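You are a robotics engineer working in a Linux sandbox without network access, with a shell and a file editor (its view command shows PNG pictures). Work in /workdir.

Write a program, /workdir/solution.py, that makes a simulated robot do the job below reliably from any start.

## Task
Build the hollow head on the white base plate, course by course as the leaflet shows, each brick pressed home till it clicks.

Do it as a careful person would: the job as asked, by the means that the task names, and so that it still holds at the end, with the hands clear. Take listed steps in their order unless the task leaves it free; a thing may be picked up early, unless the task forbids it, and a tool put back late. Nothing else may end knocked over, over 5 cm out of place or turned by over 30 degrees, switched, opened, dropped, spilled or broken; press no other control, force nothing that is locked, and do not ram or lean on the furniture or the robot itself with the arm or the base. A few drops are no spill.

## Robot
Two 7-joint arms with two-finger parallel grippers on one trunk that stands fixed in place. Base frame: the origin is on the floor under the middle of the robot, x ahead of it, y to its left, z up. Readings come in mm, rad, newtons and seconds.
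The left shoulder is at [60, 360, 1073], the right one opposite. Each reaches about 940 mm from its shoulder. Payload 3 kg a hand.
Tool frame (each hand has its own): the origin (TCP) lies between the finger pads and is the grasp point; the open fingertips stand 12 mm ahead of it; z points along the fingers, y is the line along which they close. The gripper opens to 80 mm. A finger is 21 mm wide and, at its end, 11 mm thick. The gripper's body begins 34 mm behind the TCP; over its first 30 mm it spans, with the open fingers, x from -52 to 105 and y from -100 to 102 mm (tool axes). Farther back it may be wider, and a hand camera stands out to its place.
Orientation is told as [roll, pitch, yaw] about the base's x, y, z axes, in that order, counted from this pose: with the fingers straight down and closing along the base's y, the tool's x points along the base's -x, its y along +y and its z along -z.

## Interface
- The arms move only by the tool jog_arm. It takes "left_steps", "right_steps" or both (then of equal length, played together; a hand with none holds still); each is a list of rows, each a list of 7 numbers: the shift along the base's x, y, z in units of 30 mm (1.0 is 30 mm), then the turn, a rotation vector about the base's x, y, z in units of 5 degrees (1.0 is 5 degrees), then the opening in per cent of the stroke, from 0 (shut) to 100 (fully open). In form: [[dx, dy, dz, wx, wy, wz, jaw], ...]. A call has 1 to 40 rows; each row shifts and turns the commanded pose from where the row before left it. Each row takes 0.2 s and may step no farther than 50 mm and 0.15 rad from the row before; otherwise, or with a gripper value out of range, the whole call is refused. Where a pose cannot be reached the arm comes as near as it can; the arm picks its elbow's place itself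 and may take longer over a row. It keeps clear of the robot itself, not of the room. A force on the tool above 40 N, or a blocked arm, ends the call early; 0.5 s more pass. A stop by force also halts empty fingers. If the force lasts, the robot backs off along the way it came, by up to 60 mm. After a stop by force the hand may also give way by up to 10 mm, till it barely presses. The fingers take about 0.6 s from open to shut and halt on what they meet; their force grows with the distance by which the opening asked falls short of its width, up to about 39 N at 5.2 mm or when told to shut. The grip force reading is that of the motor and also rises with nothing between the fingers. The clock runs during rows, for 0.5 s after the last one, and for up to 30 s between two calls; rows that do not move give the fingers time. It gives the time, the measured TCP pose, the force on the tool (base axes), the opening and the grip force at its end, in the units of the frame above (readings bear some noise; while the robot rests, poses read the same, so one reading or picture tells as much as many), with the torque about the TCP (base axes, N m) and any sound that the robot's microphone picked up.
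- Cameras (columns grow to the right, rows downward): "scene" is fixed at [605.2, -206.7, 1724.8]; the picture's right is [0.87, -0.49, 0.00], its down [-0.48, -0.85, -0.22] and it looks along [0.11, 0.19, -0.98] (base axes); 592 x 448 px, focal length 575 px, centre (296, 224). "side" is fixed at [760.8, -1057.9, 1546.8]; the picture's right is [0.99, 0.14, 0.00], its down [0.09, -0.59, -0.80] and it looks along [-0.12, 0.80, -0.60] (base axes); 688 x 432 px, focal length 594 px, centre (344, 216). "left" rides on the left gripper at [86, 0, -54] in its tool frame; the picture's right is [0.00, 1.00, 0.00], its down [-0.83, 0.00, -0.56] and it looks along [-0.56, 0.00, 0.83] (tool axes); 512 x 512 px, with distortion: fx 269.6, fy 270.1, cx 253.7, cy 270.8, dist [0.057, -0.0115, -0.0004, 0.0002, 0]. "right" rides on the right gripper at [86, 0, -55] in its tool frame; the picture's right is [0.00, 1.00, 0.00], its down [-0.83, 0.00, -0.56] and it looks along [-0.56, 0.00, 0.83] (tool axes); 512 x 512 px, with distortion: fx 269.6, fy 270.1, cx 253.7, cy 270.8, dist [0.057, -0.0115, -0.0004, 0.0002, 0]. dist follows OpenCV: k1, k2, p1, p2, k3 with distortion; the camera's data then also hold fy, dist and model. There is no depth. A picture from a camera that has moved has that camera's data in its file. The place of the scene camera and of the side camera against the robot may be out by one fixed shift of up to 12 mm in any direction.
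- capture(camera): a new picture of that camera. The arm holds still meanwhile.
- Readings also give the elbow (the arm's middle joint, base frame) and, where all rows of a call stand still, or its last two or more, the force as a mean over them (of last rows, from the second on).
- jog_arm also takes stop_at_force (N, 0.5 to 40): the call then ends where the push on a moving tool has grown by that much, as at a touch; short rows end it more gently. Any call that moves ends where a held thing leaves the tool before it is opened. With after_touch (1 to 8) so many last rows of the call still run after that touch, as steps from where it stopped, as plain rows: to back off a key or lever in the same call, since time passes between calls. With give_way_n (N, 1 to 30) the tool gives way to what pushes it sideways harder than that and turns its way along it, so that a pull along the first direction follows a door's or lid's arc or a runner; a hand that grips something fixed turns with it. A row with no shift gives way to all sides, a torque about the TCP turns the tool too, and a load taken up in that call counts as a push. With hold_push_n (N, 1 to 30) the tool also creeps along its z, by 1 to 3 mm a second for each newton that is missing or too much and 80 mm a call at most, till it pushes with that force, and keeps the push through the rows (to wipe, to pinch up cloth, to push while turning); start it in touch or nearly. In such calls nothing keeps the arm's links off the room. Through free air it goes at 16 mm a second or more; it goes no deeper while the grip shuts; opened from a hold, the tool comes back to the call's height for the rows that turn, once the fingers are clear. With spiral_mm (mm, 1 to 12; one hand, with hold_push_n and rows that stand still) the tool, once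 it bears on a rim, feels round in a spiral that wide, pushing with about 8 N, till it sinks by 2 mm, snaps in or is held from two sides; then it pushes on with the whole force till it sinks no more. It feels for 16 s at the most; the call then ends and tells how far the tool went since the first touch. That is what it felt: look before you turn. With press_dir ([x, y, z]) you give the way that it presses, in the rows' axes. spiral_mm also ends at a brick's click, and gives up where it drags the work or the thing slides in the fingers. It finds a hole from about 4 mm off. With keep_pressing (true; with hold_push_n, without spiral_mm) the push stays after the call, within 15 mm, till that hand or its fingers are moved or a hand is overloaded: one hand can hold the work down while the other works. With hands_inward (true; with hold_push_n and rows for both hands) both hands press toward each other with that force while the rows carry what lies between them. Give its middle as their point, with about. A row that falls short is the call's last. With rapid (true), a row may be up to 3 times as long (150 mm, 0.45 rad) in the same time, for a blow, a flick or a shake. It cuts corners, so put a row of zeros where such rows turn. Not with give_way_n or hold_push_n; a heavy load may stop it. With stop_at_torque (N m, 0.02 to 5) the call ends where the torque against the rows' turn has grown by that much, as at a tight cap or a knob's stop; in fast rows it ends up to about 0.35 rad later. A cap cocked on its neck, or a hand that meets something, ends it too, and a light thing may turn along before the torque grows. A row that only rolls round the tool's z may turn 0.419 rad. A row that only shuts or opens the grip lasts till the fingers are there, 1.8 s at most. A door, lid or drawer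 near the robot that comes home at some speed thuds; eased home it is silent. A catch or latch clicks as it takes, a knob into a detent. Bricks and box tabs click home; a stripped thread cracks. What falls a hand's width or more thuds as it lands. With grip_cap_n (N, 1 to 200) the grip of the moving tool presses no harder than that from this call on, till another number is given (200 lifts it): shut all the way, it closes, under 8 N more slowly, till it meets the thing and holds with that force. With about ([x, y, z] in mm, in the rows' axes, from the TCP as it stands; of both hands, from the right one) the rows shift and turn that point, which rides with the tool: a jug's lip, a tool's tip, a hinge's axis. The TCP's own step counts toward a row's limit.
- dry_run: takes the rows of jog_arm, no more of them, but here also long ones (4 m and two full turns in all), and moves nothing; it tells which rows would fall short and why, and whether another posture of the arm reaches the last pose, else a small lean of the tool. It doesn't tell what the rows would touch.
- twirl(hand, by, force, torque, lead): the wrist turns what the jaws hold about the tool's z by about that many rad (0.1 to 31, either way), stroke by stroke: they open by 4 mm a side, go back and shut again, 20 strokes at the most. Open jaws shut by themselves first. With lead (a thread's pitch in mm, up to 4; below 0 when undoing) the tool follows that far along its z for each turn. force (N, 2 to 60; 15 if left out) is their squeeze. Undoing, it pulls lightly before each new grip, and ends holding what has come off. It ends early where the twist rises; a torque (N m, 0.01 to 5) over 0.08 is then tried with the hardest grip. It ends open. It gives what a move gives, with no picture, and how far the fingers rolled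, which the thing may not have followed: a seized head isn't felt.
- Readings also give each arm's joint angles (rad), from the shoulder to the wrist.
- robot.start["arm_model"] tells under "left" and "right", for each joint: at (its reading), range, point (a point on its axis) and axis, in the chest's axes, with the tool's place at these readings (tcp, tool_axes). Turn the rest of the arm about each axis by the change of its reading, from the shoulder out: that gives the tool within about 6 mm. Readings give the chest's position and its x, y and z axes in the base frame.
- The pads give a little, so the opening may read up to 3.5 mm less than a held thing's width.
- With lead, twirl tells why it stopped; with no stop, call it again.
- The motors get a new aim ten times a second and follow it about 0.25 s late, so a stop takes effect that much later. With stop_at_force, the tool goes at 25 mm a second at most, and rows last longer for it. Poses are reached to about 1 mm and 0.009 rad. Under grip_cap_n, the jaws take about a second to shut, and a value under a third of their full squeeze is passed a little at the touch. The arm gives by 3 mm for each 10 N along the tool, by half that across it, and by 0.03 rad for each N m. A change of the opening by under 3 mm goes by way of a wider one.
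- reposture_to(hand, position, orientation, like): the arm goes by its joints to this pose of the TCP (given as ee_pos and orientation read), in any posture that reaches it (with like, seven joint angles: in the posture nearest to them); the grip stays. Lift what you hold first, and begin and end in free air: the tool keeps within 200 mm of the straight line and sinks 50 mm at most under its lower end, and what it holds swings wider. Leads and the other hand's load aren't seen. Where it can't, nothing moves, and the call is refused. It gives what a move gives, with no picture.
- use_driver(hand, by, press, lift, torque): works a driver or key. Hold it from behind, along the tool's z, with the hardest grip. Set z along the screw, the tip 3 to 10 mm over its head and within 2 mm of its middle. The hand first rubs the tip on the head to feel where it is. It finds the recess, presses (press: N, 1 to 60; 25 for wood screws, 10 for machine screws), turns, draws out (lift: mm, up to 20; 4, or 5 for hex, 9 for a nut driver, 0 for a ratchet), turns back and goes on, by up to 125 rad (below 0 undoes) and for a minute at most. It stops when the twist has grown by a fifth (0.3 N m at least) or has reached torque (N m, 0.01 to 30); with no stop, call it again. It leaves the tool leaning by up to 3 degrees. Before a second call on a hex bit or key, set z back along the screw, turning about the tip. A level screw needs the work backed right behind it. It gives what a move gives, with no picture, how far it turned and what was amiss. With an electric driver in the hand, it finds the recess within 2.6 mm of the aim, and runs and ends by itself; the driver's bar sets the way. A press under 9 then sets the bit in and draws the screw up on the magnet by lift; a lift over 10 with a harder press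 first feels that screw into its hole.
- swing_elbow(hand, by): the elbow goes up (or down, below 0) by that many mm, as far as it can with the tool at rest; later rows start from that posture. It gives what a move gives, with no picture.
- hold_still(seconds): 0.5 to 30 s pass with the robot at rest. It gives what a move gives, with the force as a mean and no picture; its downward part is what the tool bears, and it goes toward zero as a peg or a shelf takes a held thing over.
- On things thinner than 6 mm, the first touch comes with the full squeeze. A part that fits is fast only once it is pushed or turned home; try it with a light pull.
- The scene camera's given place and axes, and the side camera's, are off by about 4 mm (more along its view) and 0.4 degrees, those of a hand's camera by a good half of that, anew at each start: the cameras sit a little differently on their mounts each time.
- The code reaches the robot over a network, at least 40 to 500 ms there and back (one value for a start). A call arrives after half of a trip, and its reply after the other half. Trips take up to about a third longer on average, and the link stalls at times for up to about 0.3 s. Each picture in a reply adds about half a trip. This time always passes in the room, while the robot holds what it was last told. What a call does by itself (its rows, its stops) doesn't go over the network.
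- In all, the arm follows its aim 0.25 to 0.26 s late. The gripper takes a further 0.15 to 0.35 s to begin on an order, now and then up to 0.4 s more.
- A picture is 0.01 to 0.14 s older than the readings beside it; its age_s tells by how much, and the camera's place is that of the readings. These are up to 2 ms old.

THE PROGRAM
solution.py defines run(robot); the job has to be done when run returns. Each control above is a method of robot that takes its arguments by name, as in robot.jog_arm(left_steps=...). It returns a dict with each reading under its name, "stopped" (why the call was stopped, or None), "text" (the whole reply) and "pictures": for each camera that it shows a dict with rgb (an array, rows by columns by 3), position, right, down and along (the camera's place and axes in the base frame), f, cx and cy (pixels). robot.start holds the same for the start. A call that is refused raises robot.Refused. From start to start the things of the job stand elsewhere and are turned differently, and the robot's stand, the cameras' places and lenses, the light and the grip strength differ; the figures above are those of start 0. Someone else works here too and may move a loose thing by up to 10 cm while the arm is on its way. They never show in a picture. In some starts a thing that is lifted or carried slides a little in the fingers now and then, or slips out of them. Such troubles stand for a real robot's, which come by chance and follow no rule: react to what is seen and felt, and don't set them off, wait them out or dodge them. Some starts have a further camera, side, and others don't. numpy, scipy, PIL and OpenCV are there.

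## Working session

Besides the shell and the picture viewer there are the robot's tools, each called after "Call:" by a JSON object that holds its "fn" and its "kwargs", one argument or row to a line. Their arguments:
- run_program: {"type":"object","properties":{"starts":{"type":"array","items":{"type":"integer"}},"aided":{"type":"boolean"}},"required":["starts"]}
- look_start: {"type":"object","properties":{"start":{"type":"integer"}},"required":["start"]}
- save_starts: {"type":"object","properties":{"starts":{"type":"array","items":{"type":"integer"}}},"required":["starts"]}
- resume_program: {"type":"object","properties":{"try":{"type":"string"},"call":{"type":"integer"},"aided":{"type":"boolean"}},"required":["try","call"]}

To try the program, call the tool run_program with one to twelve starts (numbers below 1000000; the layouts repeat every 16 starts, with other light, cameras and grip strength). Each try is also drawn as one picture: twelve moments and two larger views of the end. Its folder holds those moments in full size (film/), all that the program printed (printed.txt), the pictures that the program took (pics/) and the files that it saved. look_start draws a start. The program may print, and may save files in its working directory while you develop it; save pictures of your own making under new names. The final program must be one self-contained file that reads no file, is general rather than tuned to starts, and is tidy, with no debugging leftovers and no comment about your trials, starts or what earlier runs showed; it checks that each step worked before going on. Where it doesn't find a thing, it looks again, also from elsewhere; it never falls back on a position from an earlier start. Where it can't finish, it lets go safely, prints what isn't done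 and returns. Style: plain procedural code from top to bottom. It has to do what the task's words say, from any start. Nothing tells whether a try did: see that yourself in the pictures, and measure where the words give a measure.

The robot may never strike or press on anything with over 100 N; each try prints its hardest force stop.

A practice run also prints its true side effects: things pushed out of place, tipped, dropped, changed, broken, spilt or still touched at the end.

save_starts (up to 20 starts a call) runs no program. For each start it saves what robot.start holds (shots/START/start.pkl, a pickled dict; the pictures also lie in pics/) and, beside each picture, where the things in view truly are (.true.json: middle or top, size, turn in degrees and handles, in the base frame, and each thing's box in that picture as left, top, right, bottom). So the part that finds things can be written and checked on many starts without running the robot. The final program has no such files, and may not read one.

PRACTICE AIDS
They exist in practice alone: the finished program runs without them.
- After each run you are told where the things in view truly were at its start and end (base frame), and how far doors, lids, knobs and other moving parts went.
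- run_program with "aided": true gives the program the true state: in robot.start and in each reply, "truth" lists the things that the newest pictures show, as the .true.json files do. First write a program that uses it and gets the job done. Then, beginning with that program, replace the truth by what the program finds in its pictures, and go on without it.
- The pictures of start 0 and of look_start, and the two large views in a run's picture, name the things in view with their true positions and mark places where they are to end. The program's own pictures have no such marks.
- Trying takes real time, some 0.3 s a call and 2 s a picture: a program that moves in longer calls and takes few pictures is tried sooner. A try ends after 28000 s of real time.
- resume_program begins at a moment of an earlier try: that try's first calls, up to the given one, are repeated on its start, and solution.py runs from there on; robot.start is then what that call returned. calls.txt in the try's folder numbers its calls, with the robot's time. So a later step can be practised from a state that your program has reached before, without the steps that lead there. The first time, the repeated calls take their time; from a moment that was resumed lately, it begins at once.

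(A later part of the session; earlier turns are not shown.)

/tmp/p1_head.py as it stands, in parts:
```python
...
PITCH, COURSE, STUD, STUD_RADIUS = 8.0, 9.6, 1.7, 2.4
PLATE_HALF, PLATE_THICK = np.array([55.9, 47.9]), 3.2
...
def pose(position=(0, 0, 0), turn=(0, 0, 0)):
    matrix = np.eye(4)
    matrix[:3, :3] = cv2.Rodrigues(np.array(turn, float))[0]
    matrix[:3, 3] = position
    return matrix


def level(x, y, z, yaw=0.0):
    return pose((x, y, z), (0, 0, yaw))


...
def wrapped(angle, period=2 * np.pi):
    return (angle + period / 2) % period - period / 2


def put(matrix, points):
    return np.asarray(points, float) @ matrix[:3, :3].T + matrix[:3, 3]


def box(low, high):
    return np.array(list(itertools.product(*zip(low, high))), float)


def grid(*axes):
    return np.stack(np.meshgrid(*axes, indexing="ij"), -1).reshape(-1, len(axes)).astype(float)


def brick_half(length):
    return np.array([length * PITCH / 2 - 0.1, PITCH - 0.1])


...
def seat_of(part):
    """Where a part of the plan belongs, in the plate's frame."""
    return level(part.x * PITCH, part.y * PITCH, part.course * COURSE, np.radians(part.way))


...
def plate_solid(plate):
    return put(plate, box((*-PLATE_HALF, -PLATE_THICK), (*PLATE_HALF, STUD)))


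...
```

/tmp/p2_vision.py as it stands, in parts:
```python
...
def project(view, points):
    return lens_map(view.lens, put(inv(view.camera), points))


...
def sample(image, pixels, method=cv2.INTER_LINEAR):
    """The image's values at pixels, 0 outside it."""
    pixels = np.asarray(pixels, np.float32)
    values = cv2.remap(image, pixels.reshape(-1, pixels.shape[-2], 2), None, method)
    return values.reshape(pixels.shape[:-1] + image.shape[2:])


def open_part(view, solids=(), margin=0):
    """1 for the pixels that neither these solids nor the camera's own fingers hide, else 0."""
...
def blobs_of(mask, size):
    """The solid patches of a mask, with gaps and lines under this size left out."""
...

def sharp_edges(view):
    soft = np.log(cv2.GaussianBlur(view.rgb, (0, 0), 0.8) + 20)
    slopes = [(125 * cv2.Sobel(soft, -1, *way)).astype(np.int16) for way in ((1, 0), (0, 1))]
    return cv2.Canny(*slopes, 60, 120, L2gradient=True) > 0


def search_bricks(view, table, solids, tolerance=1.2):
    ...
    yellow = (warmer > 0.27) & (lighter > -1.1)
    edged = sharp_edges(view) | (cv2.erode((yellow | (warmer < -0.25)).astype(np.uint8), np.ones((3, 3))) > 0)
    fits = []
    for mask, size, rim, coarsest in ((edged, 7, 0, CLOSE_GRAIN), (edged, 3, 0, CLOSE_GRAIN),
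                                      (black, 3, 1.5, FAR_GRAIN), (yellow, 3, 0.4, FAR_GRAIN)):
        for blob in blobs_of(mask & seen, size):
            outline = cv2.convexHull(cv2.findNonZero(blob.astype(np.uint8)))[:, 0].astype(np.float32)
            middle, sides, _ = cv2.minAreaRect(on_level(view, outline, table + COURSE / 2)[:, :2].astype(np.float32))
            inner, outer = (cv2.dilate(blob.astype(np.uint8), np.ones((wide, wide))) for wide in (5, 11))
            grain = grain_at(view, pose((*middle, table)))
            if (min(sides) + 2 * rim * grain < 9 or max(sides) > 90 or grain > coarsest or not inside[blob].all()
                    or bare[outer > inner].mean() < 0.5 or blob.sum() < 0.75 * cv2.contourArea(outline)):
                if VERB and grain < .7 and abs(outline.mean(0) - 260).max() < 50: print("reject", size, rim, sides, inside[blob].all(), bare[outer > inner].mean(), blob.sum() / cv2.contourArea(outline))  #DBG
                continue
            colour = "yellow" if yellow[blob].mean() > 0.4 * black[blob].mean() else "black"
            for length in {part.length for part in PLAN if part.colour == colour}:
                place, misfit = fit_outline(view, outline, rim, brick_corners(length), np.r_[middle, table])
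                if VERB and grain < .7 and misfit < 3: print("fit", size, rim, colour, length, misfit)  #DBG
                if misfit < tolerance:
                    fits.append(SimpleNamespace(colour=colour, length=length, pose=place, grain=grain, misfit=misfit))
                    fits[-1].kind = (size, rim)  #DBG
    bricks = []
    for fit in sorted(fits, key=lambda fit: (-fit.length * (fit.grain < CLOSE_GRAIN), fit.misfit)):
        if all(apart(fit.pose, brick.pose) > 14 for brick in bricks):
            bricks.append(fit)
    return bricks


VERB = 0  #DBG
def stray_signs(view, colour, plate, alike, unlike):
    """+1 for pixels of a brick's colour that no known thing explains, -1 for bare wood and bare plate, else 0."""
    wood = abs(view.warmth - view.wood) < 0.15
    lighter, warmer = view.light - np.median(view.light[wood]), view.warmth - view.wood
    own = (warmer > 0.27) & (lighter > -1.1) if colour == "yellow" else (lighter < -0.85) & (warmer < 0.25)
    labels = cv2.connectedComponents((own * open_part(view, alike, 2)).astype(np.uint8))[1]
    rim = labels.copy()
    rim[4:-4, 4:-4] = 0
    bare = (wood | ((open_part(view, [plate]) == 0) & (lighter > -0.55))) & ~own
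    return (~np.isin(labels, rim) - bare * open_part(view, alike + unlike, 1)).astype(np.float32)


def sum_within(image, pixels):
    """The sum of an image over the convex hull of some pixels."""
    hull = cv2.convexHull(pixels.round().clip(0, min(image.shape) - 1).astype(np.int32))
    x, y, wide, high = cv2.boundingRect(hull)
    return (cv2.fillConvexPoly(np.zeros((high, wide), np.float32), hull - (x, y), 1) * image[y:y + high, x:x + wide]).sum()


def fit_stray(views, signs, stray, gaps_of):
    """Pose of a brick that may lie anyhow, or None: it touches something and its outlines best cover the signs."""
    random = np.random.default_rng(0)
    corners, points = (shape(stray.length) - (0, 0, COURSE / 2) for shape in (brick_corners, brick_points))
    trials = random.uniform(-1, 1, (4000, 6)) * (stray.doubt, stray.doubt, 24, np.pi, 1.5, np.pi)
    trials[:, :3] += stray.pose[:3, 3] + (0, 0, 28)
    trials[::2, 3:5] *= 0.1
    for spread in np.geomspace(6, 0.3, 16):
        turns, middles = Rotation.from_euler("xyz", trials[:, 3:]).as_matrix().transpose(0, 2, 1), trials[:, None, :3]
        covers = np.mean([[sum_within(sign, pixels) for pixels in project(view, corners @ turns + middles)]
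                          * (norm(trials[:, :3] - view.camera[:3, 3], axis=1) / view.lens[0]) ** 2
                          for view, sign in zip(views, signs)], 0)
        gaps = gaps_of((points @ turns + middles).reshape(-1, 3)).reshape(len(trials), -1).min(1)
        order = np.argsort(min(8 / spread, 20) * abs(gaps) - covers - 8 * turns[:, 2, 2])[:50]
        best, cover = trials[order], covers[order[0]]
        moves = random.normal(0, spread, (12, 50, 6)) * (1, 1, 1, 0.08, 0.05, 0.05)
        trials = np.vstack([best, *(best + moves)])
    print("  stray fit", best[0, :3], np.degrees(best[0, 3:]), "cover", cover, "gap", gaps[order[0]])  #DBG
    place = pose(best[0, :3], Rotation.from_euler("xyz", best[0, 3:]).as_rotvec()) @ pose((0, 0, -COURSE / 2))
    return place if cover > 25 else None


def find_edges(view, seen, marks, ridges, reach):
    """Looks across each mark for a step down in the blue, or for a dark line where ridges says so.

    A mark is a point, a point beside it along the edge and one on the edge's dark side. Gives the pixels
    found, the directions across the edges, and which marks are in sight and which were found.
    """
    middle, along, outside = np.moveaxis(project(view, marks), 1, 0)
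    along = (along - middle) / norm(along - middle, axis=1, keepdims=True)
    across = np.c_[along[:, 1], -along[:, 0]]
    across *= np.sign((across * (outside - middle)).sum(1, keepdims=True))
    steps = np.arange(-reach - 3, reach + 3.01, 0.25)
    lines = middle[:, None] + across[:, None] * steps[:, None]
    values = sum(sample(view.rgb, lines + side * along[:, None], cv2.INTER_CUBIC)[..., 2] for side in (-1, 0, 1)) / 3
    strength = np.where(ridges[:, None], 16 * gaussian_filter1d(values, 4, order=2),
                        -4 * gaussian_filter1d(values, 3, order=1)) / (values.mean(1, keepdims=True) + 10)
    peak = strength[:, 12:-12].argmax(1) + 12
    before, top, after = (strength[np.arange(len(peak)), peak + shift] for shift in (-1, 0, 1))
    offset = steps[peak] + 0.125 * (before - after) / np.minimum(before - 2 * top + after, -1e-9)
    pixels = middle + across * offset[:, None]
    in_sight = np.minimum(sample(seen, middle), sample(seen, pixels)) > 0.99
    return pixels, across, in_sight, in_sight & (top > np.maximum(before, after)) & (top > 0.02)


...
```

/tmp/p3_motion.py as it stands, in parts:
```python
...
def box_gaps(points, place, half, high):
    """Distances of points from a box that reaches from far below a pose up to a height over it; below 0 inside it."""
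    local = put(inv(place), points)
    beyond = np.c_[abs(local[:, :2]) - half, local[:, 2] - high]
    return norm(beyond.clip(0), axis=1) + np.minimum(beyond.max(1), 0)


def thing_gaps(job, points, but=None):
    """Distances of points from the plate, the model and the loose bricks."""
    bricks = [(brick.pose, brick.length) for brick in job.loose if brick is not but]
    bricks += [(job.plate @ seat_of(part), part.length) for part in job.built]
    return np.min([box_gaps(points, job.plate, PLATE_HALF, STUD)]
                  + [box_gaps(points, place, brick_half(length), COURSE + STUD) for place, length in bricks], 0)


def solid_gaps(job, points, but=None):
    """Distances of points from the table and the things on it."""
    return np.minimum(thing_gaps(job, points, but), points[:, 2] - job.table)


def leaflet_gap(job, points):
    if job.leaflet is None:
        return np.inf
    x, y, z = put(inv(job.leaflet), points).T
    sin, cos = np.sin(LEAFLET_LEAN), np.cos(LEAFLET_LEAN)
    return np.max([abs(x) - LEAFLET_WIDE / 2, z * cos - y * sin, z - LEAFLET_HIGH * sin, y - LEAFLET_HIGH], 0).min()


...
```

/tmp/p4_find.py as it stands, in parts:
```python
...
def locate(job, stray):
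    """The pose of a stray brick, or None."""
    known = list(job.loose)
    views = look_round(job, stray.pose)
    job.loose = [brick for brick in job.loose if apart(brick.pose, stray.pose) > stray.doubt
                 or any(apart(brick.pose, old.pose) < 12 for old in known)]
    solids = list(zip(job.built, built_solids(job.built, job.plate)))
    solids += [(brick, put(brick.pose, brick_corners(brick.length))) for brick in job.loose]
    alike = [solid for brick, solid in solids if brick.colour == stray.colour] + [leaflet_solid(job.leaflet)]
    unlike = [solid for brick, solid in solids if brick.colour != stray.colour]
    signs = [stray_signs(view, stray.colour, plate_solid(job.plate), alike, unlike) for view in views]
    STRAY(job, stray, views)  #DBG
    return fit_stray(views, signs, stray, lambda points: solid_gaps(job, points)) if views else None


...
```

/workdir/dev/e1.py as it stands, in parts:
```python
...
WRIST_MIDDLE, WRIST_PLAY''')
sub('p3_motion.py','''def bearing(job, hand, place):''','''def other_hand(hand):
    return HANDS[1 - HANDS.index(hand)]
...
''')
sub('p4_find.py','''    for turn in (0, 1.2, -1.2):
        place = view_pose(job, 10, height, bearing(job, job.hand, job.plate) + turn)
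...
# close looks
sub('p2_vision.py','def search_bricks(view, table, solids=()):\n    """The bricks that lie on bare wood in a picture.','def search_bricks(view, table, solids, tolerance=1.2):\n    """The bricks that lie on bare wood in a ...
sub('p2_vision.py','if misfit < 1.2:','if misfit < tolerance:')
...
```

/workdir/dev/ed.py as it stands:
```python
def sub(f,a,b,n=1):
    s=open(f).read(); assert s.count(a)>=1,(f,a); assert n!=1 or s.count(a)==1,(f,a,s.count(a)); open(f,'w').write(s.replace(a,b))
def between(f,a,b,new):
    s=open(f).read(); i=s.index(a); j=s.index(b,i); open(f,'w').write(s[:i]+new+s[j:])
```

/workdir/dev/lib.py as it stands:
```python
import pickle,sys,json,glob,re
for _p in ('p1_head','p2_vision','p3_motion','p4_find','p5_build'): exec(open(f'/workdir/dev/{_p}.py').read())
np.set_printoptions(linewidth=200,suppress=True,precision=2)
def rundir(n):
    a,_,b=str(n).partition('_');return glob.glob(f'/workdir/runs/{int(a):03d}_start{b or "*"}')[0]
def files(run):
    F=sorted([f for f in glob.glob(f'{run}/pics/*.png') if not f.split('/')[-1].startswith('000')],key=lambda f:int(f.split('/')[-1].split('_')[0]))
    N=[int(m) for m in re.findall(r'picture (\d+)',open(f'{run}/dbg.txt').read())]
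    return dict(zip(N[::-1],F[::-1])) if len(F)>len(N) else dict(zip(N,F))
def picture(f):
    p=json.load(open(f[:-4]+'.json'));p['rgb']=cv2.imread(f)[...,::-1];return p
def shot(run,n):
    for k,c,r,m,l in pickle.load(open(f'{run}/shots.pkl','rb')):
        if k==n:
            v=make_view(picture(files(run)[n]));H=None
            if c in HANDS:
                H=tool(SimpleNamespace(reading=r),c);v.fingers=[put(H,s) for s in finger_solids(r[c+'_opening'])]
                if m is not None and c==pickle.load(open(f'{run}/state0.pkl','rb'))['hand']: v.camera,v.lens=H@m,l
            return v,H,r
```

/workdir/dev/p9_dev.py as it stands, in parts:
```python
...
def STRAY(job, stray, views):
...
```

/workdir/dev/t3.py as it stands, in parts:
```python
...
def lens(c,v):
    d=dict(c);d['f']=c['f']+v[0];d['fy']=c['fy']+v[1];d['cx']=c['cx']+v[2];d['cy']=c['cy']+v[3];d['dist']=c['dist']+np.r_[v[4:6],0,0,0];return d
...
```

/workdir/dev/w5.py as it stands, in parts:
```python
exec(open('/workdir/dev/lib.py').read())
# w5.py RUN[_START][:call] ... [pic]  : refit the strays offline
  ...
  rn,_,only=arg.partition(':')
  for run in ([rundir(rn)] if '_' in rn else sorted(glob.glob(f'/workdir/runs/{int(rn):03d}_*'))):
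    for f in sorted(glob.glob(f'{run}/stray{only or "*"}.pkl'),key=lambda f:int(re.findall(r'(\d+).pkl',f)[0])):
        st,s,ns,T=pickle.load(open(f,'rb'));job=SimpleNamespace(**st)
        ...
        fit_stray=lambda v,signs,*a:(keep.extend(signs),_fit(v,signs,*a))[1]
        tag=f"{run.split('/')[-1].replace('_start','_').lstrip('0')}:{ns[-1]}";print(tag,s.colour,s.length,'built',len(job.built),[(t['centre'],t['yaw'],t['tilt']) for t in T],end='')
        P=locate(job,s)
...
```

View /workdir/view/a.png

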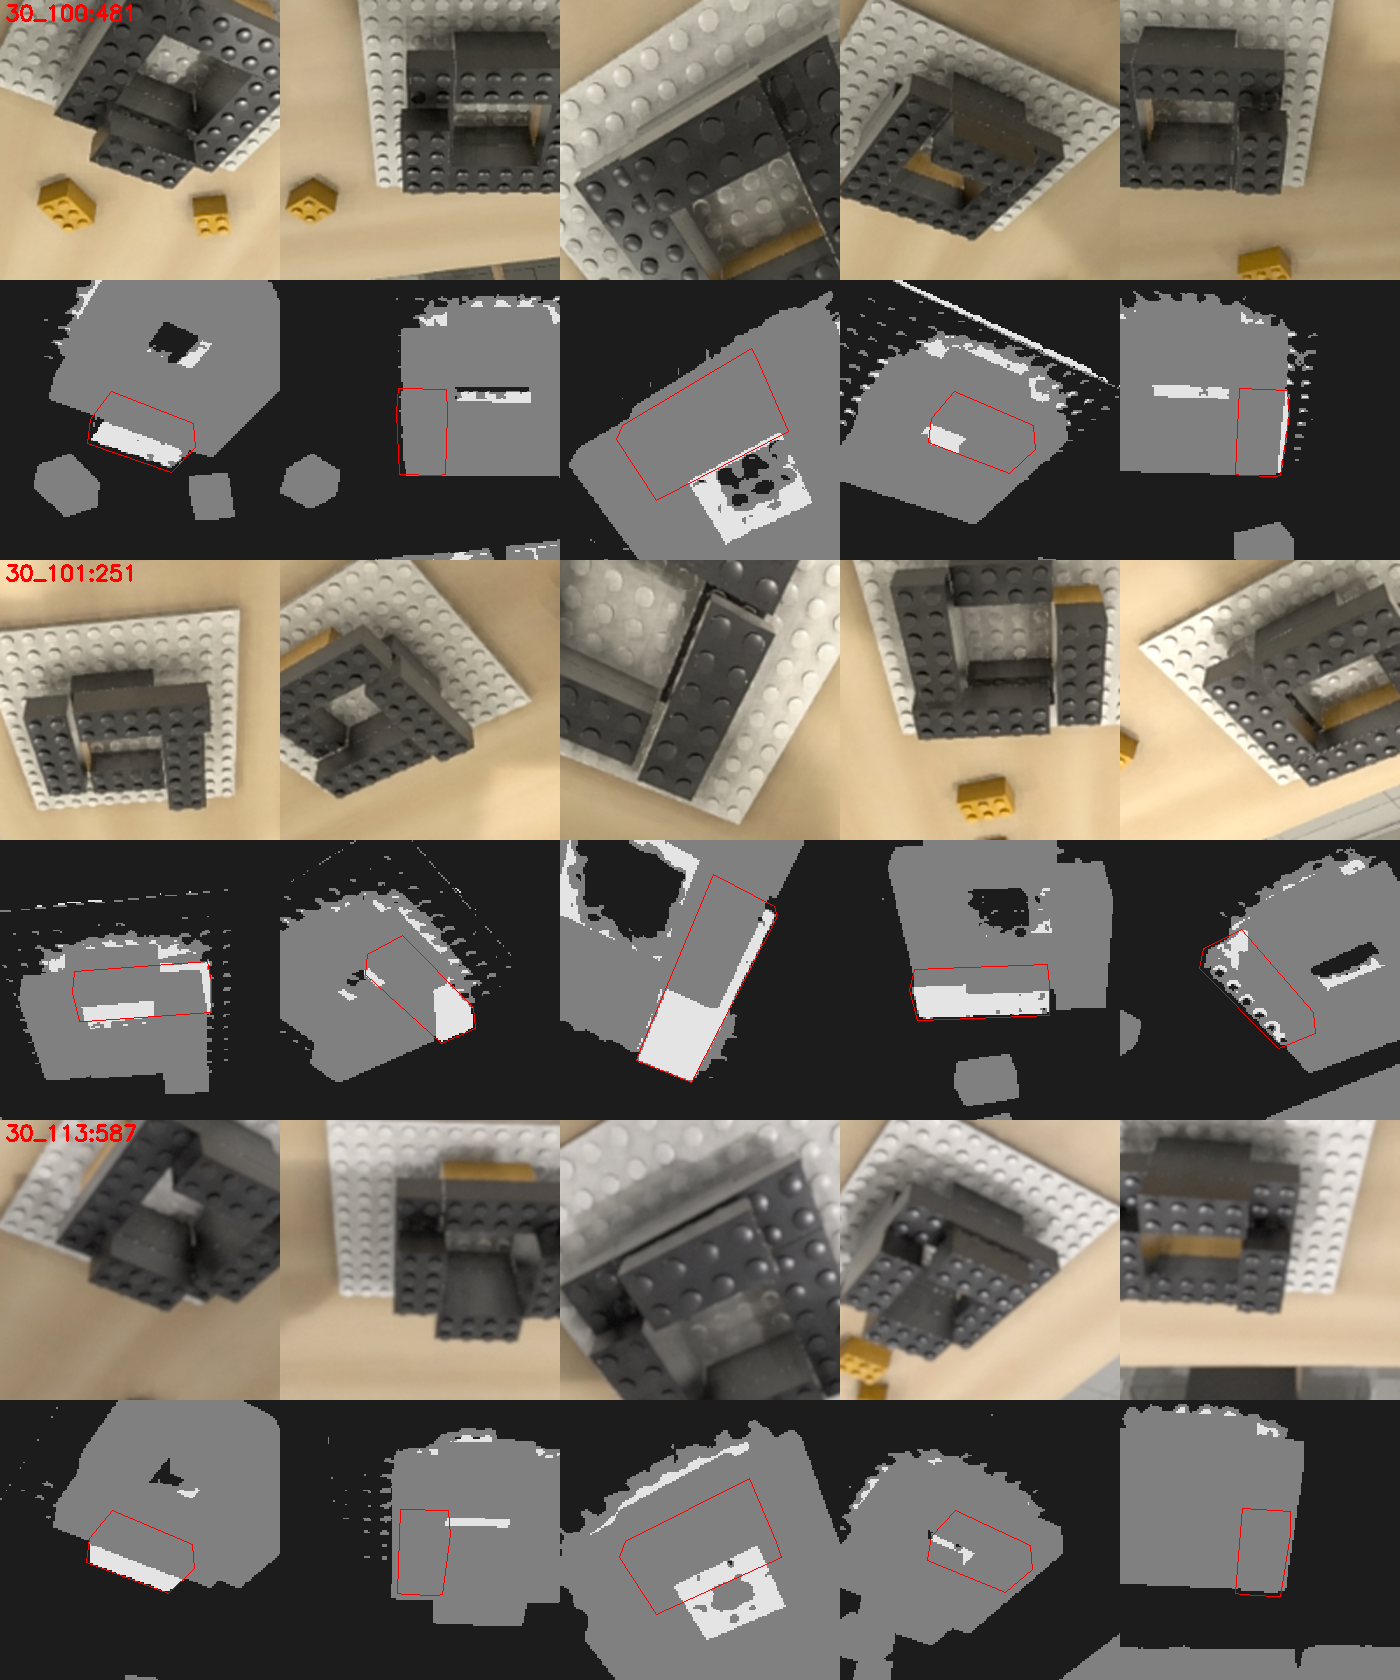

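```bash
cd /workdir/dev; cat > e2.py <<'E'
exec(open('ed.py').read())
between('p2_vision.py','def stray_signs(','def sum_within(','''def stray_signs(view, colour, plate, alike, unlike):
    """+1 for patches of a brick's colour that no known thing explains, -1 for bare wood and bare plate, else 0.

    Patches count only amid wood and plate, and dark ones count little in the shade round the model.
    """
    wood = abs(view.warmth - view.wood) < 0.15
    lighter, warmer = view.light - np.median(view.light[wood]), view.warmth - view.wood
    own = (warmer > 0.27) & (lighter > -1.1) if colour == "yellow" else (lighter < -0.85) & (warmer < 0.25)
    on_plate = open_part(view, [plate_solid(plate)]) == 0
    shaded = open_part(view, [put(plate, box((-42, -42, 0), (42, 42, 0.1)))]) == 0
    unknown = open_part(view, alike + unlike, 1)
    signs = -unknown * ((wood | (on_plate & (lighter > -0.55))) & ~own)
    for patch in blobs_of(own & (open_part(view, alike, 2) > 0), 2):
        ring = ring_of(patch) & (unknown > 0)
        if (wood | on_plate)[ring].sum() > 0.6 * ring.sum() and patch[4:-4, 4:-4].sum() == patch.sum():
            signs[patch] = np.where(shaded[patch] & (colour == "black"), SHADE, 1)
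    return signs


SHADE = 0.2  #DBG
''')
between('p2_vision.py','def fit_stray(','def find_edges(','''def fit_stray(views, signs, stray, heights_at):
    """Pose of a brick that may lie anyhow, or None: it rests on what is under it and its outlines best cover the signs.

    Many guesses are improved side by side, and the worse ones dropped by and by.
    """
    random = np.random.default_rng(0)
    corners, points = (shape(stray.length) - (0, 0, COURSE / 2) for shape in (brick_corners, brick_points))
    points = np.vstack([corners, points[points[:, 2] < COURSE / 2]])
    trials = random.uniform(-1, 1, (60, 200, 5)) * (stray.doubt, stray.doubt, 1.5, 1.2, np.pi)
    trials[:, :100, :2] *= 0.4
    trials[:, np.arange(200) % 4 > 0, 2:4] = 0
    trials[..., 2] += np.pi / 2 * np.array([0, 0, 0, 1, 2])[np.arange(200) % 5]
    for spread, kept in zip(np.geomspace(5, 0.25, 18), np.geomspace(80, 6, 18).astype(int)):
        flat = trials.reshape(-1, 5)
        turns = Rotation.from_euler("xyz", flat[:, 2:]).as_matrix().transpose(0, 2, 1)
        middles = np.c_[flat[:, :2] + stray.pose[:2, 3], np.zeros(len(flat))]
        lying = points @ turns + middles[:, None]
        middles[:, 2] = (heights_at(lying) - lying[..., 2]).max(1)
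        covers = np.mean([[sum_within(sign, pixels) for pixels in project(view, corners @ turns + middles[:, None])]
                          * (norm(middles - view.camera[:3, 3], axis=1) / view.lens[0]) ** 2
                          for view, sign in zip(views, signs)], 0)
        scores = (covers + 8 * abs(turns[:, 2, 2]) + UP * turns[:, 2, 2]).reshape(trials.shape[:2])
        order = (scores.argmax(0) * scores.shape[1] + np.arange(scores.shape[1]))[np.argsort(-scores.max(0))[:kept]]
        moves = random.normal(0, spread, (14, kept, 5)) * (1, 1, 0.06, 0.04, 0.06)
        moves[0], moves[1:7, :, 2:4] = 0, 0
        trials = flat[order] + moves
    best = order[0]
    print("  stray fit", middles[best], np.degrees(wrapped(flat[best, 2:])), "cover", covers[best].round(1))  #DBG
    place = pose(middles[best], Rotation.from_euler("xyz", flat[best, 2:]).as_rotvec()) @ pose((0, 0, -COURSE / 2))
    return place if covers[best] > 25 else None


UP = 4  #DBG
''')
sub('p2_vision.py','def sharp_edges(view):','''def ring_of(blob):
    """A band of pixels round a patch, a little way off it."""
    inner, outer = (cv2.dilate(blob.astype(np.uint8), np.ones((wide, wide))) for wide in (5, 11))
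    return outer > inner


def sharp_edges(view):''')
sub('p2_vision.py','''            inner, outer = (cv2.dilate(blob.astype(np.uint8), np.ones((wide, wide))) for wide in (5, 11))
            grain''','''            grain''')
sub('p2_vision.py','or bare[outer > inner].mean() < 0.5 or','or bare[ring_of(blob)].mean() < 0.5 or')
s=open('p2_vision.py').read();s=''.join(l for l in s.splitlines(True) if 'VERB' not in l and 'fits[-1].kind' not in l);open('p2_vision.py','w').write(s)
sub('p4_find.py','plate_solid(job.plate), alike, unlike)','job.plate, alike, unlike)')
sub('p4_find.py','lambda points: solid_gaps(job, points))','height_map(job, stray.pose))')
sub('p3_motion.py','def leaflet_gap(','''def height_map(job, spot):
    """A function that gives the height of the table and the things on it under points near a spot."""
    low, cells = spot[:2, 3] - 250, np.arange(500)
    spots = grid(cells, cells, [0]) + (*low, job.table)
    heights = spots[:, 2].copy()
    for place, half, high in blocks(job):
        inside = box_gaps(spots, place, half, high) < 0
        heights[inside] = np.maximum(heights[inside], place[2, 3] + high)
    heights = heights.reshape(500, 500).T.astype(np.float32)
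    return lambda points: sample(heights, points[..., :2] - low, cv2.INTER_NEAREST)


def leaflet_gap(''')
between('p3_motion.py','def thing_gaps(','def solid_gaps(','''def blocks(job, but=None):
    """Pose, half sizes and height of the plate, of the model's bricks and of the loose ones."""
    bricks = [(brick.pose, brick.length) for brick in job.loose if brick is not but]
    bricks += [(job.plate @ seat_of(part), part.length) for part in job.built]
    return [(job.plate, PLATE_HALF, STUD)] + [(place, brick_half(length), COURSE + STUD) for place, length in bricks]


def thing_gaps(job, points, but=None):
    return np.min([box_gaps(points, *block) for block in blocks(job, but)], 0)


''')
E
python3 e2.py; cat > w6.py <<'E'
exec(open('/workdir/dev/lib.py').read())
import builtins,time
# w6.py RUN[_START][:call] ... : refit strays offline, one line each
for a in sys.argv:
    if '=' in a: exec(a)
out=[]
def print(*a,**k): out.append(a)
for arg in [a for a in sys.argv[1:] if a[0].isdigit()]:
  rn,_,only=arg.partition(':')
  for run in ([rundir(rn)] if '_' in rn else sorted(glob.glob(f'/workdir/runs/{int(rn):03d}_*'))):
    for f in sorted(glob.glob(f'{run}/stray{only or "*"}.pkl'),key=lambda f:int(re.findall(r'(\d+).pkl',f)[0]))[:8]:
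        st,s,ns,T=pickle.load(open(f,'rb'));job=SimpleNamespace(**st)
        views=[shot(run,n)[0] for n in ns];look_round=lambda job,spot:views;STRAY=lambda *a:0
        tag=f"{run.split('/')[-1].replace('_start','_').lstrip('0')}:{ns[-1]}"
        T=[t for t in T if abs(t['size'][0]-8*s.length)<1 and t['centre'][2]>700 and all(norm(t['centre'][:2]-b.pose[:2,3])>10 for b in job.loose)]
        t0=time.time();P=locate(job,s);o=out[-1]
        T.sort(key=lambda t:norm(t['centre']-o[1]))
        tr=f"true {T[0]['centre']} yaw {T[0]['yaw']} tilt {T[0]['tilt']} ERR {norm(T[0]['centre']-o[1]):.1f} dyaw {np.degrees(wrapped(np.radians(T[0]['yaw']-o[2][2]),np.pi/2 if s.length==2 else np.pi)):.0f}" if T else 'none'
        builtins.print(f"{tag} {s.colour[0]}{s.length} n{len(job.built)} fit {o[1].round()} {o[2].round()} cover {o[4]} | {tr} {time.time()-t0:.0f}s".replace('. ',' ').replace('.]',']').replace('  ',' '),flush=True)
E
(python3 w6.py 30_100 30_101 30_102 30_103 > /tmp/a.txt 2>&1 & python3 w6.py 30_106 30_108 30_113 30_114 27 28 > /tmp/b.txt 2>&1; wait); cat /tmp/a.txt /tmp/b.txt
```

```text
30_100:186 b6 n4 fit [535 90 759] [ 0 0 32] cover 178.2 | true [534.0, 90.0, 760.0] yaw 31.0 tilt 0 ERR 0.9 dyaw -1 13s
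30_100:248 b6 n5 fit [512 129 759] [  1  -0 -150] cover 111.0 | true [511.0, 129.0, 760.0] yaw -150.0 tilt 0 ERR 1.0 dyaw 0 10s
30_100:305 b6 n6 fit [ 535 -112 765] [ -16 -67 -125] cover -88.1 | none 9s
30_100:339 b6 n6 fit [488 97 760] [ -4  1 122] cover 133.1 | true [487.0, 97.0, 760.0] yaw 121.0 tilt 1 ERR 1.2 dyaw -1 7s
30_100:417 b6 n7 fit [547 106 759] [ -1  0 -59] cover 206.4 | true [547.0, 105.0, 760.0] yaw 121.0 tilt 0 ERR 1.4 dyaw 0 10s
30_100:481 b4 n8 fit [504 123 769] [  0  0 -147] cover 36.7 | true [504.0, 125.0, 770.0] yaw 31.0 tilt 0 ERR 1.9 dyaw -2 7s
30_100:594 b4 n8 fit [439 264 747] [-6 -7 83] cover 538.7 | true [438.0, 263.0, 746.0] yaw 85.0 tilt 0 ERR 2.1 dyaw 2 7s
30_101:133 b4 n3 fit [543 -64 750] [ 0 0 40] cover 85.7 | true [543.0, -65.0, 751.0] yaw -139.0 tilt 0 ERR 1.5 dyaw 1 7s
30_101:251 b6 n6 fit [517 -18 760] [-0 2 42] cover 134.0 | true [517.0, -17.0, 760.0] yaw 41.0 tilt 0 ERR 1.1 dyaw -1 10s
30_101:277 b6 n6 fit [ 370 -108 755] [ -12 -21 -141] cover -5.7 | none 12s
30_101:304 b6 n6 fit [ 325 -100 760] [ 3 8 31] cover 22.2 | none 10s
30_101:329 b6 n6 fit [188 -38 749] [ -1 -9 105] cover 92.7 | none 10s
30_101:359 b6 n6 fit [170 -89 764] [ 54  50 -152] cover -36.4 | none 10s
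30_101:469 b6 n6 fit [ 433 -131 750] [ 49 -1 145] cover -11.9 | none 9s
30_101:497 b6 n6 fit [ 382 -123 762] [-16 47 10] cover -4.9 | none 11s
30_102:90 b4 n1 fit [ 376 -127 755] [-57 -0 -45] cover -1.8 | none 8s
30_102:419 y2 n11 fit [535 -38 770] [ 2 -6 -1] cover 194.5 | true [536.0, -39.0, 770.0] yaw 91.0 tilt 1 ERR 1.4 dyaw 2 8s
30_102:482 y2 n12 fit [565 -38 769] [-3 1 85] cover 187.5 | true [565.0, -39.0, 770.0] yaw 0.0 tilt 0 ERR 1.2 dyaw 5 8s
30_102:585 b4 n14 fit [543 -14 761] [ 27 -39 62] cover 45.5 | true [523.0, -13.0, 768.0] yaw 90.0 tilt 0 ERR 21.3 dyaw 28 9s
30_102:662 b4 n15 fit [ 357 -138 754] [-22 28 -16] cover -3.8 | none 11s
30_102:682 b4 n15 fit [545 -11 762] [-26 -44 23] cover 20.3 | true [549.0, -10.0, 760.0] yaw 90.0 tilt 62 ERR 4.7 dyaw 67 10s
30_102:725 b4 n15 fit [542 -14 760] [ -20  36 -103] cover 19.7 | true [549.0, -10.0, 760.0] yaw 90.0 tilt 62 ERR 7.7 dyaw 13 10s
30_102:767 b4 n15 fit [544 -14 758] [ -2 37 -91] cover 21.6 | true [549.0, -10.0, 760.0] yaw 90.0 tilt 62 ERR 6.5 dyaw 1 9s
30_103:59 y4 n0 fit [592 -32 750] [ -1  1 138] cover 559.4 | true [591.0, -32.0, 750.0] yaw -41.0 tilt 1 ERR 0.8 dyaw 1 8s
30_103:103 y4 n0 fit [538 -18 750] [ -4 -0 137] cover 507.6 | true [538.0, -18.0, 751.0] yaw -42.0 tilt 0 ERR 0.9 dyaw 1 6s
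30_103:141 y4 n0 fit [ 481 -145 751] [ 15 -18  2] cover -0.5 | none 10s
30_103:258 b4 n3 fit [571 -17 750] [-1 0 47] cover 81.9 | true [571.0, -18.0, 750.0] yaw -131.0 tilt 0 ERR 0.7 dyaw 2 7s
30_103:335 b6 n4 fit [528 -11 759] [ 4 -0 -43] cover 167.6 | true [527.0, -12.0, 760.0] yaw -42.0 tilt 0 ERR 1.3 dyaw 1 10s
30_103:453 b6 n7 fit [506 234 746] [ 6  1 -30] cover 871.6 | true [506.0, 234.0, 746.0] yaw 151.0 tilt 180 ERR 0.4 dyaw 1 11s
30_103:479 b6 n7 fit [505 232 746] [ 3 -1 -31] cover 862.9 | true [505.0, 231.0, 746.0] yaw 151.0 tilt 180 ERR 0.8 dyaw 2 11s
30_106:184 b4 n2 fit [580 -62 750] [-1 -0 25] cover 86.4 | true [580.0, -62.0, 751.0] yaw 25.0 tilt 0 ERR 1.1 dyaw 0 12s
30_106:251 b4 n3 fit [ 604 -109 750] [ 0 0 24] cover 70.7 | true [603.0, -110.0, 751.0] yaw 24.0 tilt 0 ERR 1.4 dyaw 0 9s
30_106:343 b6 n5 fit [620 -84 760] [ 0  0 -66] cover 139.1 | true [620.0, -84.0, 760.0] yaw 115.0 tilt 1 ERR 0.7 dyaw 1 9s
30_106:402 b6 n6 fit [612 10 745] [  0  0 -180] cover 723.8 | true [612.0, 10.0, 746.0] yaw 1.0 tilt 0 ERR 0.9 dyaw 1 8s
30_106:519 b4 n9 fit [576 -61 769] [  5  -0 -157] cover 76.1 | true [575.0, -61.0, 770.0] yaw -156.0 tilt 0 ERR 1.2 dyaw 1 7s
30_106:544 b4 n9 fit [ 423 -180 746] [ -6 -2 -49] cover -2.8 | none 9s
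30_106:570 b4 n9 fit [ 408 -131 752] [  9 -22 -155] cover -4.0 | none 7s
30_106:596 b4 n9 fit [ 376 -101 752] [ -5 -26 -162] cover 30.4 | none 7s
30_108:160 b6 n4 fit [569 30 758] [ 1 -20 -30] cover 174.5 | true [568.0, 30.0, 758.0] yaw 151.0 tilt 22 ERR 1.4 dyaw 1 10s
30_108:245 b6 n6 fit [559 76 751] [ 5 0 54] cover 623.4 | true [559.0, 76.0, 751.0] yaw -126.0 tilt 180 ERR 0.5 dyaw 0 9s
30_113:116 b4 n2 fit [661 58 745] [ 0 0 29] cover 470.5 | true [660.0, 58.0, 746.0] yaw -151.0 tilt 0 ERR 1.7 dyaw 0 9s
30_113:180 b4 n3 fit [679 -25 748] [ 0 -11 175] cover 450.6 | true [679.0, -25.0, 749.0] yaw -6.0 tilt 11 ERR 1.1 dyaw -1 9s
30_113:312 b6 n6 fit [635  4 759] [ 0 0 -5] cover 97.8 | true [635.0, 5.0, 760.0] yaw -4.0 tilt 0 ERR 1.1 dyaw 1 9s
30_113:388 b6 n7 fit [613 -46 759] [ 0  0 176] cover 115.7 | true [612.0, -46.0, 760.0] yaw 175.0 tilt 0 ERR 1.4 dyaw -1 10s
30_113:489 b4 n9 fit [627  7 769] [ 3 -0 176] cover 58.8 | true [627.0, 8.0, 770.0] yaw -4.0 tilt 0 ERR 1.4 dyaw -0 8s
30_113:512 b4 n9 fit [627  7 769] [ 0  0 176] cover 69.2 | true [626.0, 8.0, 770.0] yaw -4.0 tilt 0 ERR 1.4 dyaw 0 8s
30_113:587 b4 n10 fit [625 -42 769] [ 0  0 175] cover 25.7 | true [623.0, -42.0, 770.0] yaw 175.0 tilt 0 ERR 2.1 dyaw 0 9s
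30_114:115 b4 n2 fit [494 120 768] [ 7 -61 108] cover -146.9 | none 10s
30_114:169 b4 n3 fit [695 94 750] [  0  0 -134] cover 88.5 | true [695.0, 93.0, 751.0] yaw 47.0 tilt 0 ERR 1.4 dyaw 1 9s
30_114:307 b6 n7 fit [688 86 760] [  4  0 -134] cover 130.5 | true [687.0, 85.0, 760.0] yaw -134.0 tilt 1 ERR 1.5 dyaw -0 12s
30_114:370 b4 n8 fit [693 131 769] [ -2  0 -45] cover 98.3 | none 10s
27_100:129 b4 n3 fit [525 -26 754] [145 -1 -27] cover -86.7 | none 8s
27_103:131 b4 n3 fit [ 704 -129 745] [ 0  0 -46] cover 583.7 | true [703.0, -130.0, 746.0] yaw 135.0 tilt 0 ERR 1.7 dyaw 1 8s
27_103:322 b4 n8 fit [522 40 750] [  0  1 -161] cover 353.4 | none 8s
27_104:128 b4 n3 fit [ 683 -232 756] [ 0  0 178] cover -183.4 | none 7s
27_106:395 b2 n13 fit [585 -90 769] [-2 4 29] cover 7.2 | none 7s
28_104:472 b4 n14 fit [645 -62 768] [-42 74 96] cover 3.6 | none 8s
28_104:498 b4 n14 fit [644 -70 766] [111 -59 -81] cover 7.7 | none 9s
28_109:119 b4 n1 fit [ 329 -213 768] [173 -65 46] cover -283.7 | none 7s
28_112:58 y4 n0 fit [ 671 -133 750] [ 4 -1 -47] cover 547.5 | true [671.0, -133.0, 750.0] yaw 136.0 tilt 0 ERR 0.6 dyaw 3 7s
28_125:190 b6 n4 fit [ 493 -121 752] [130  5 -95] cover -273.9 | none 9s
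```

```bash
cd /workdir/dev; cat > w7.py <<'E'
exec(open('/workdir/dev/lib.py').read())
import builtins
def print(*a,**k): pass
rows=[];cache={}
try: cache=pickle.load(open('/tmp/fits.pkl','rb'))
except Exception: pass
for arg in sys.argv[1:]:
    rn,_,n=arg.partition(':');run=rundir(rn)
    st,s,ns,T=pickle.load(open(f'{run}/stray{n}.pkl','rb'));job=SimpleNamespace(**st)
    views=[shot(run,k)[0] for k in ns];look_round=lambda job,spot:views;STRAY=lambda *a:0
    P=cache.get(arg)
    if P is None: P=cache[arg]=locate(job,s)
    c=put(P,(0,0,COURSE/2));P=level(c[0],c[1],c[2]-COURSE/2,np.arctan2(P[1,0],P[0,0]))
    G=grid(np.arange(-28,28,.25),np.arange(-12,12,.25),[COURSE+STUD]).reshape(224,96,3)
    ims=[np.log(sample(v.rgb,project(v,put(P,G)),cv2.INTER_CUBIC).mean(-1).clip(0)+8) for v in views]
    def show(i):
        m=np.median(i[60:164,24:72]);return (128+(i-m)*160).clip(0,255).astype('u1')
    rows.append(np.hstack([show(i) for i in ims]+[show(np.mean(ims,0))]));cv2.putText(rows[-1],arg,(2,14),0,.5,0,1)
pickle.dump(cache,open('/tmp/fits.pkl','wb'))
cv2.imwrite('/workdir/view/a.png',np.vstack(rows))
E
python3 w7.py 30_103:453 30_108:245 30_106:402 30_113:116 27_103:131
```

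```text
(no output)
```

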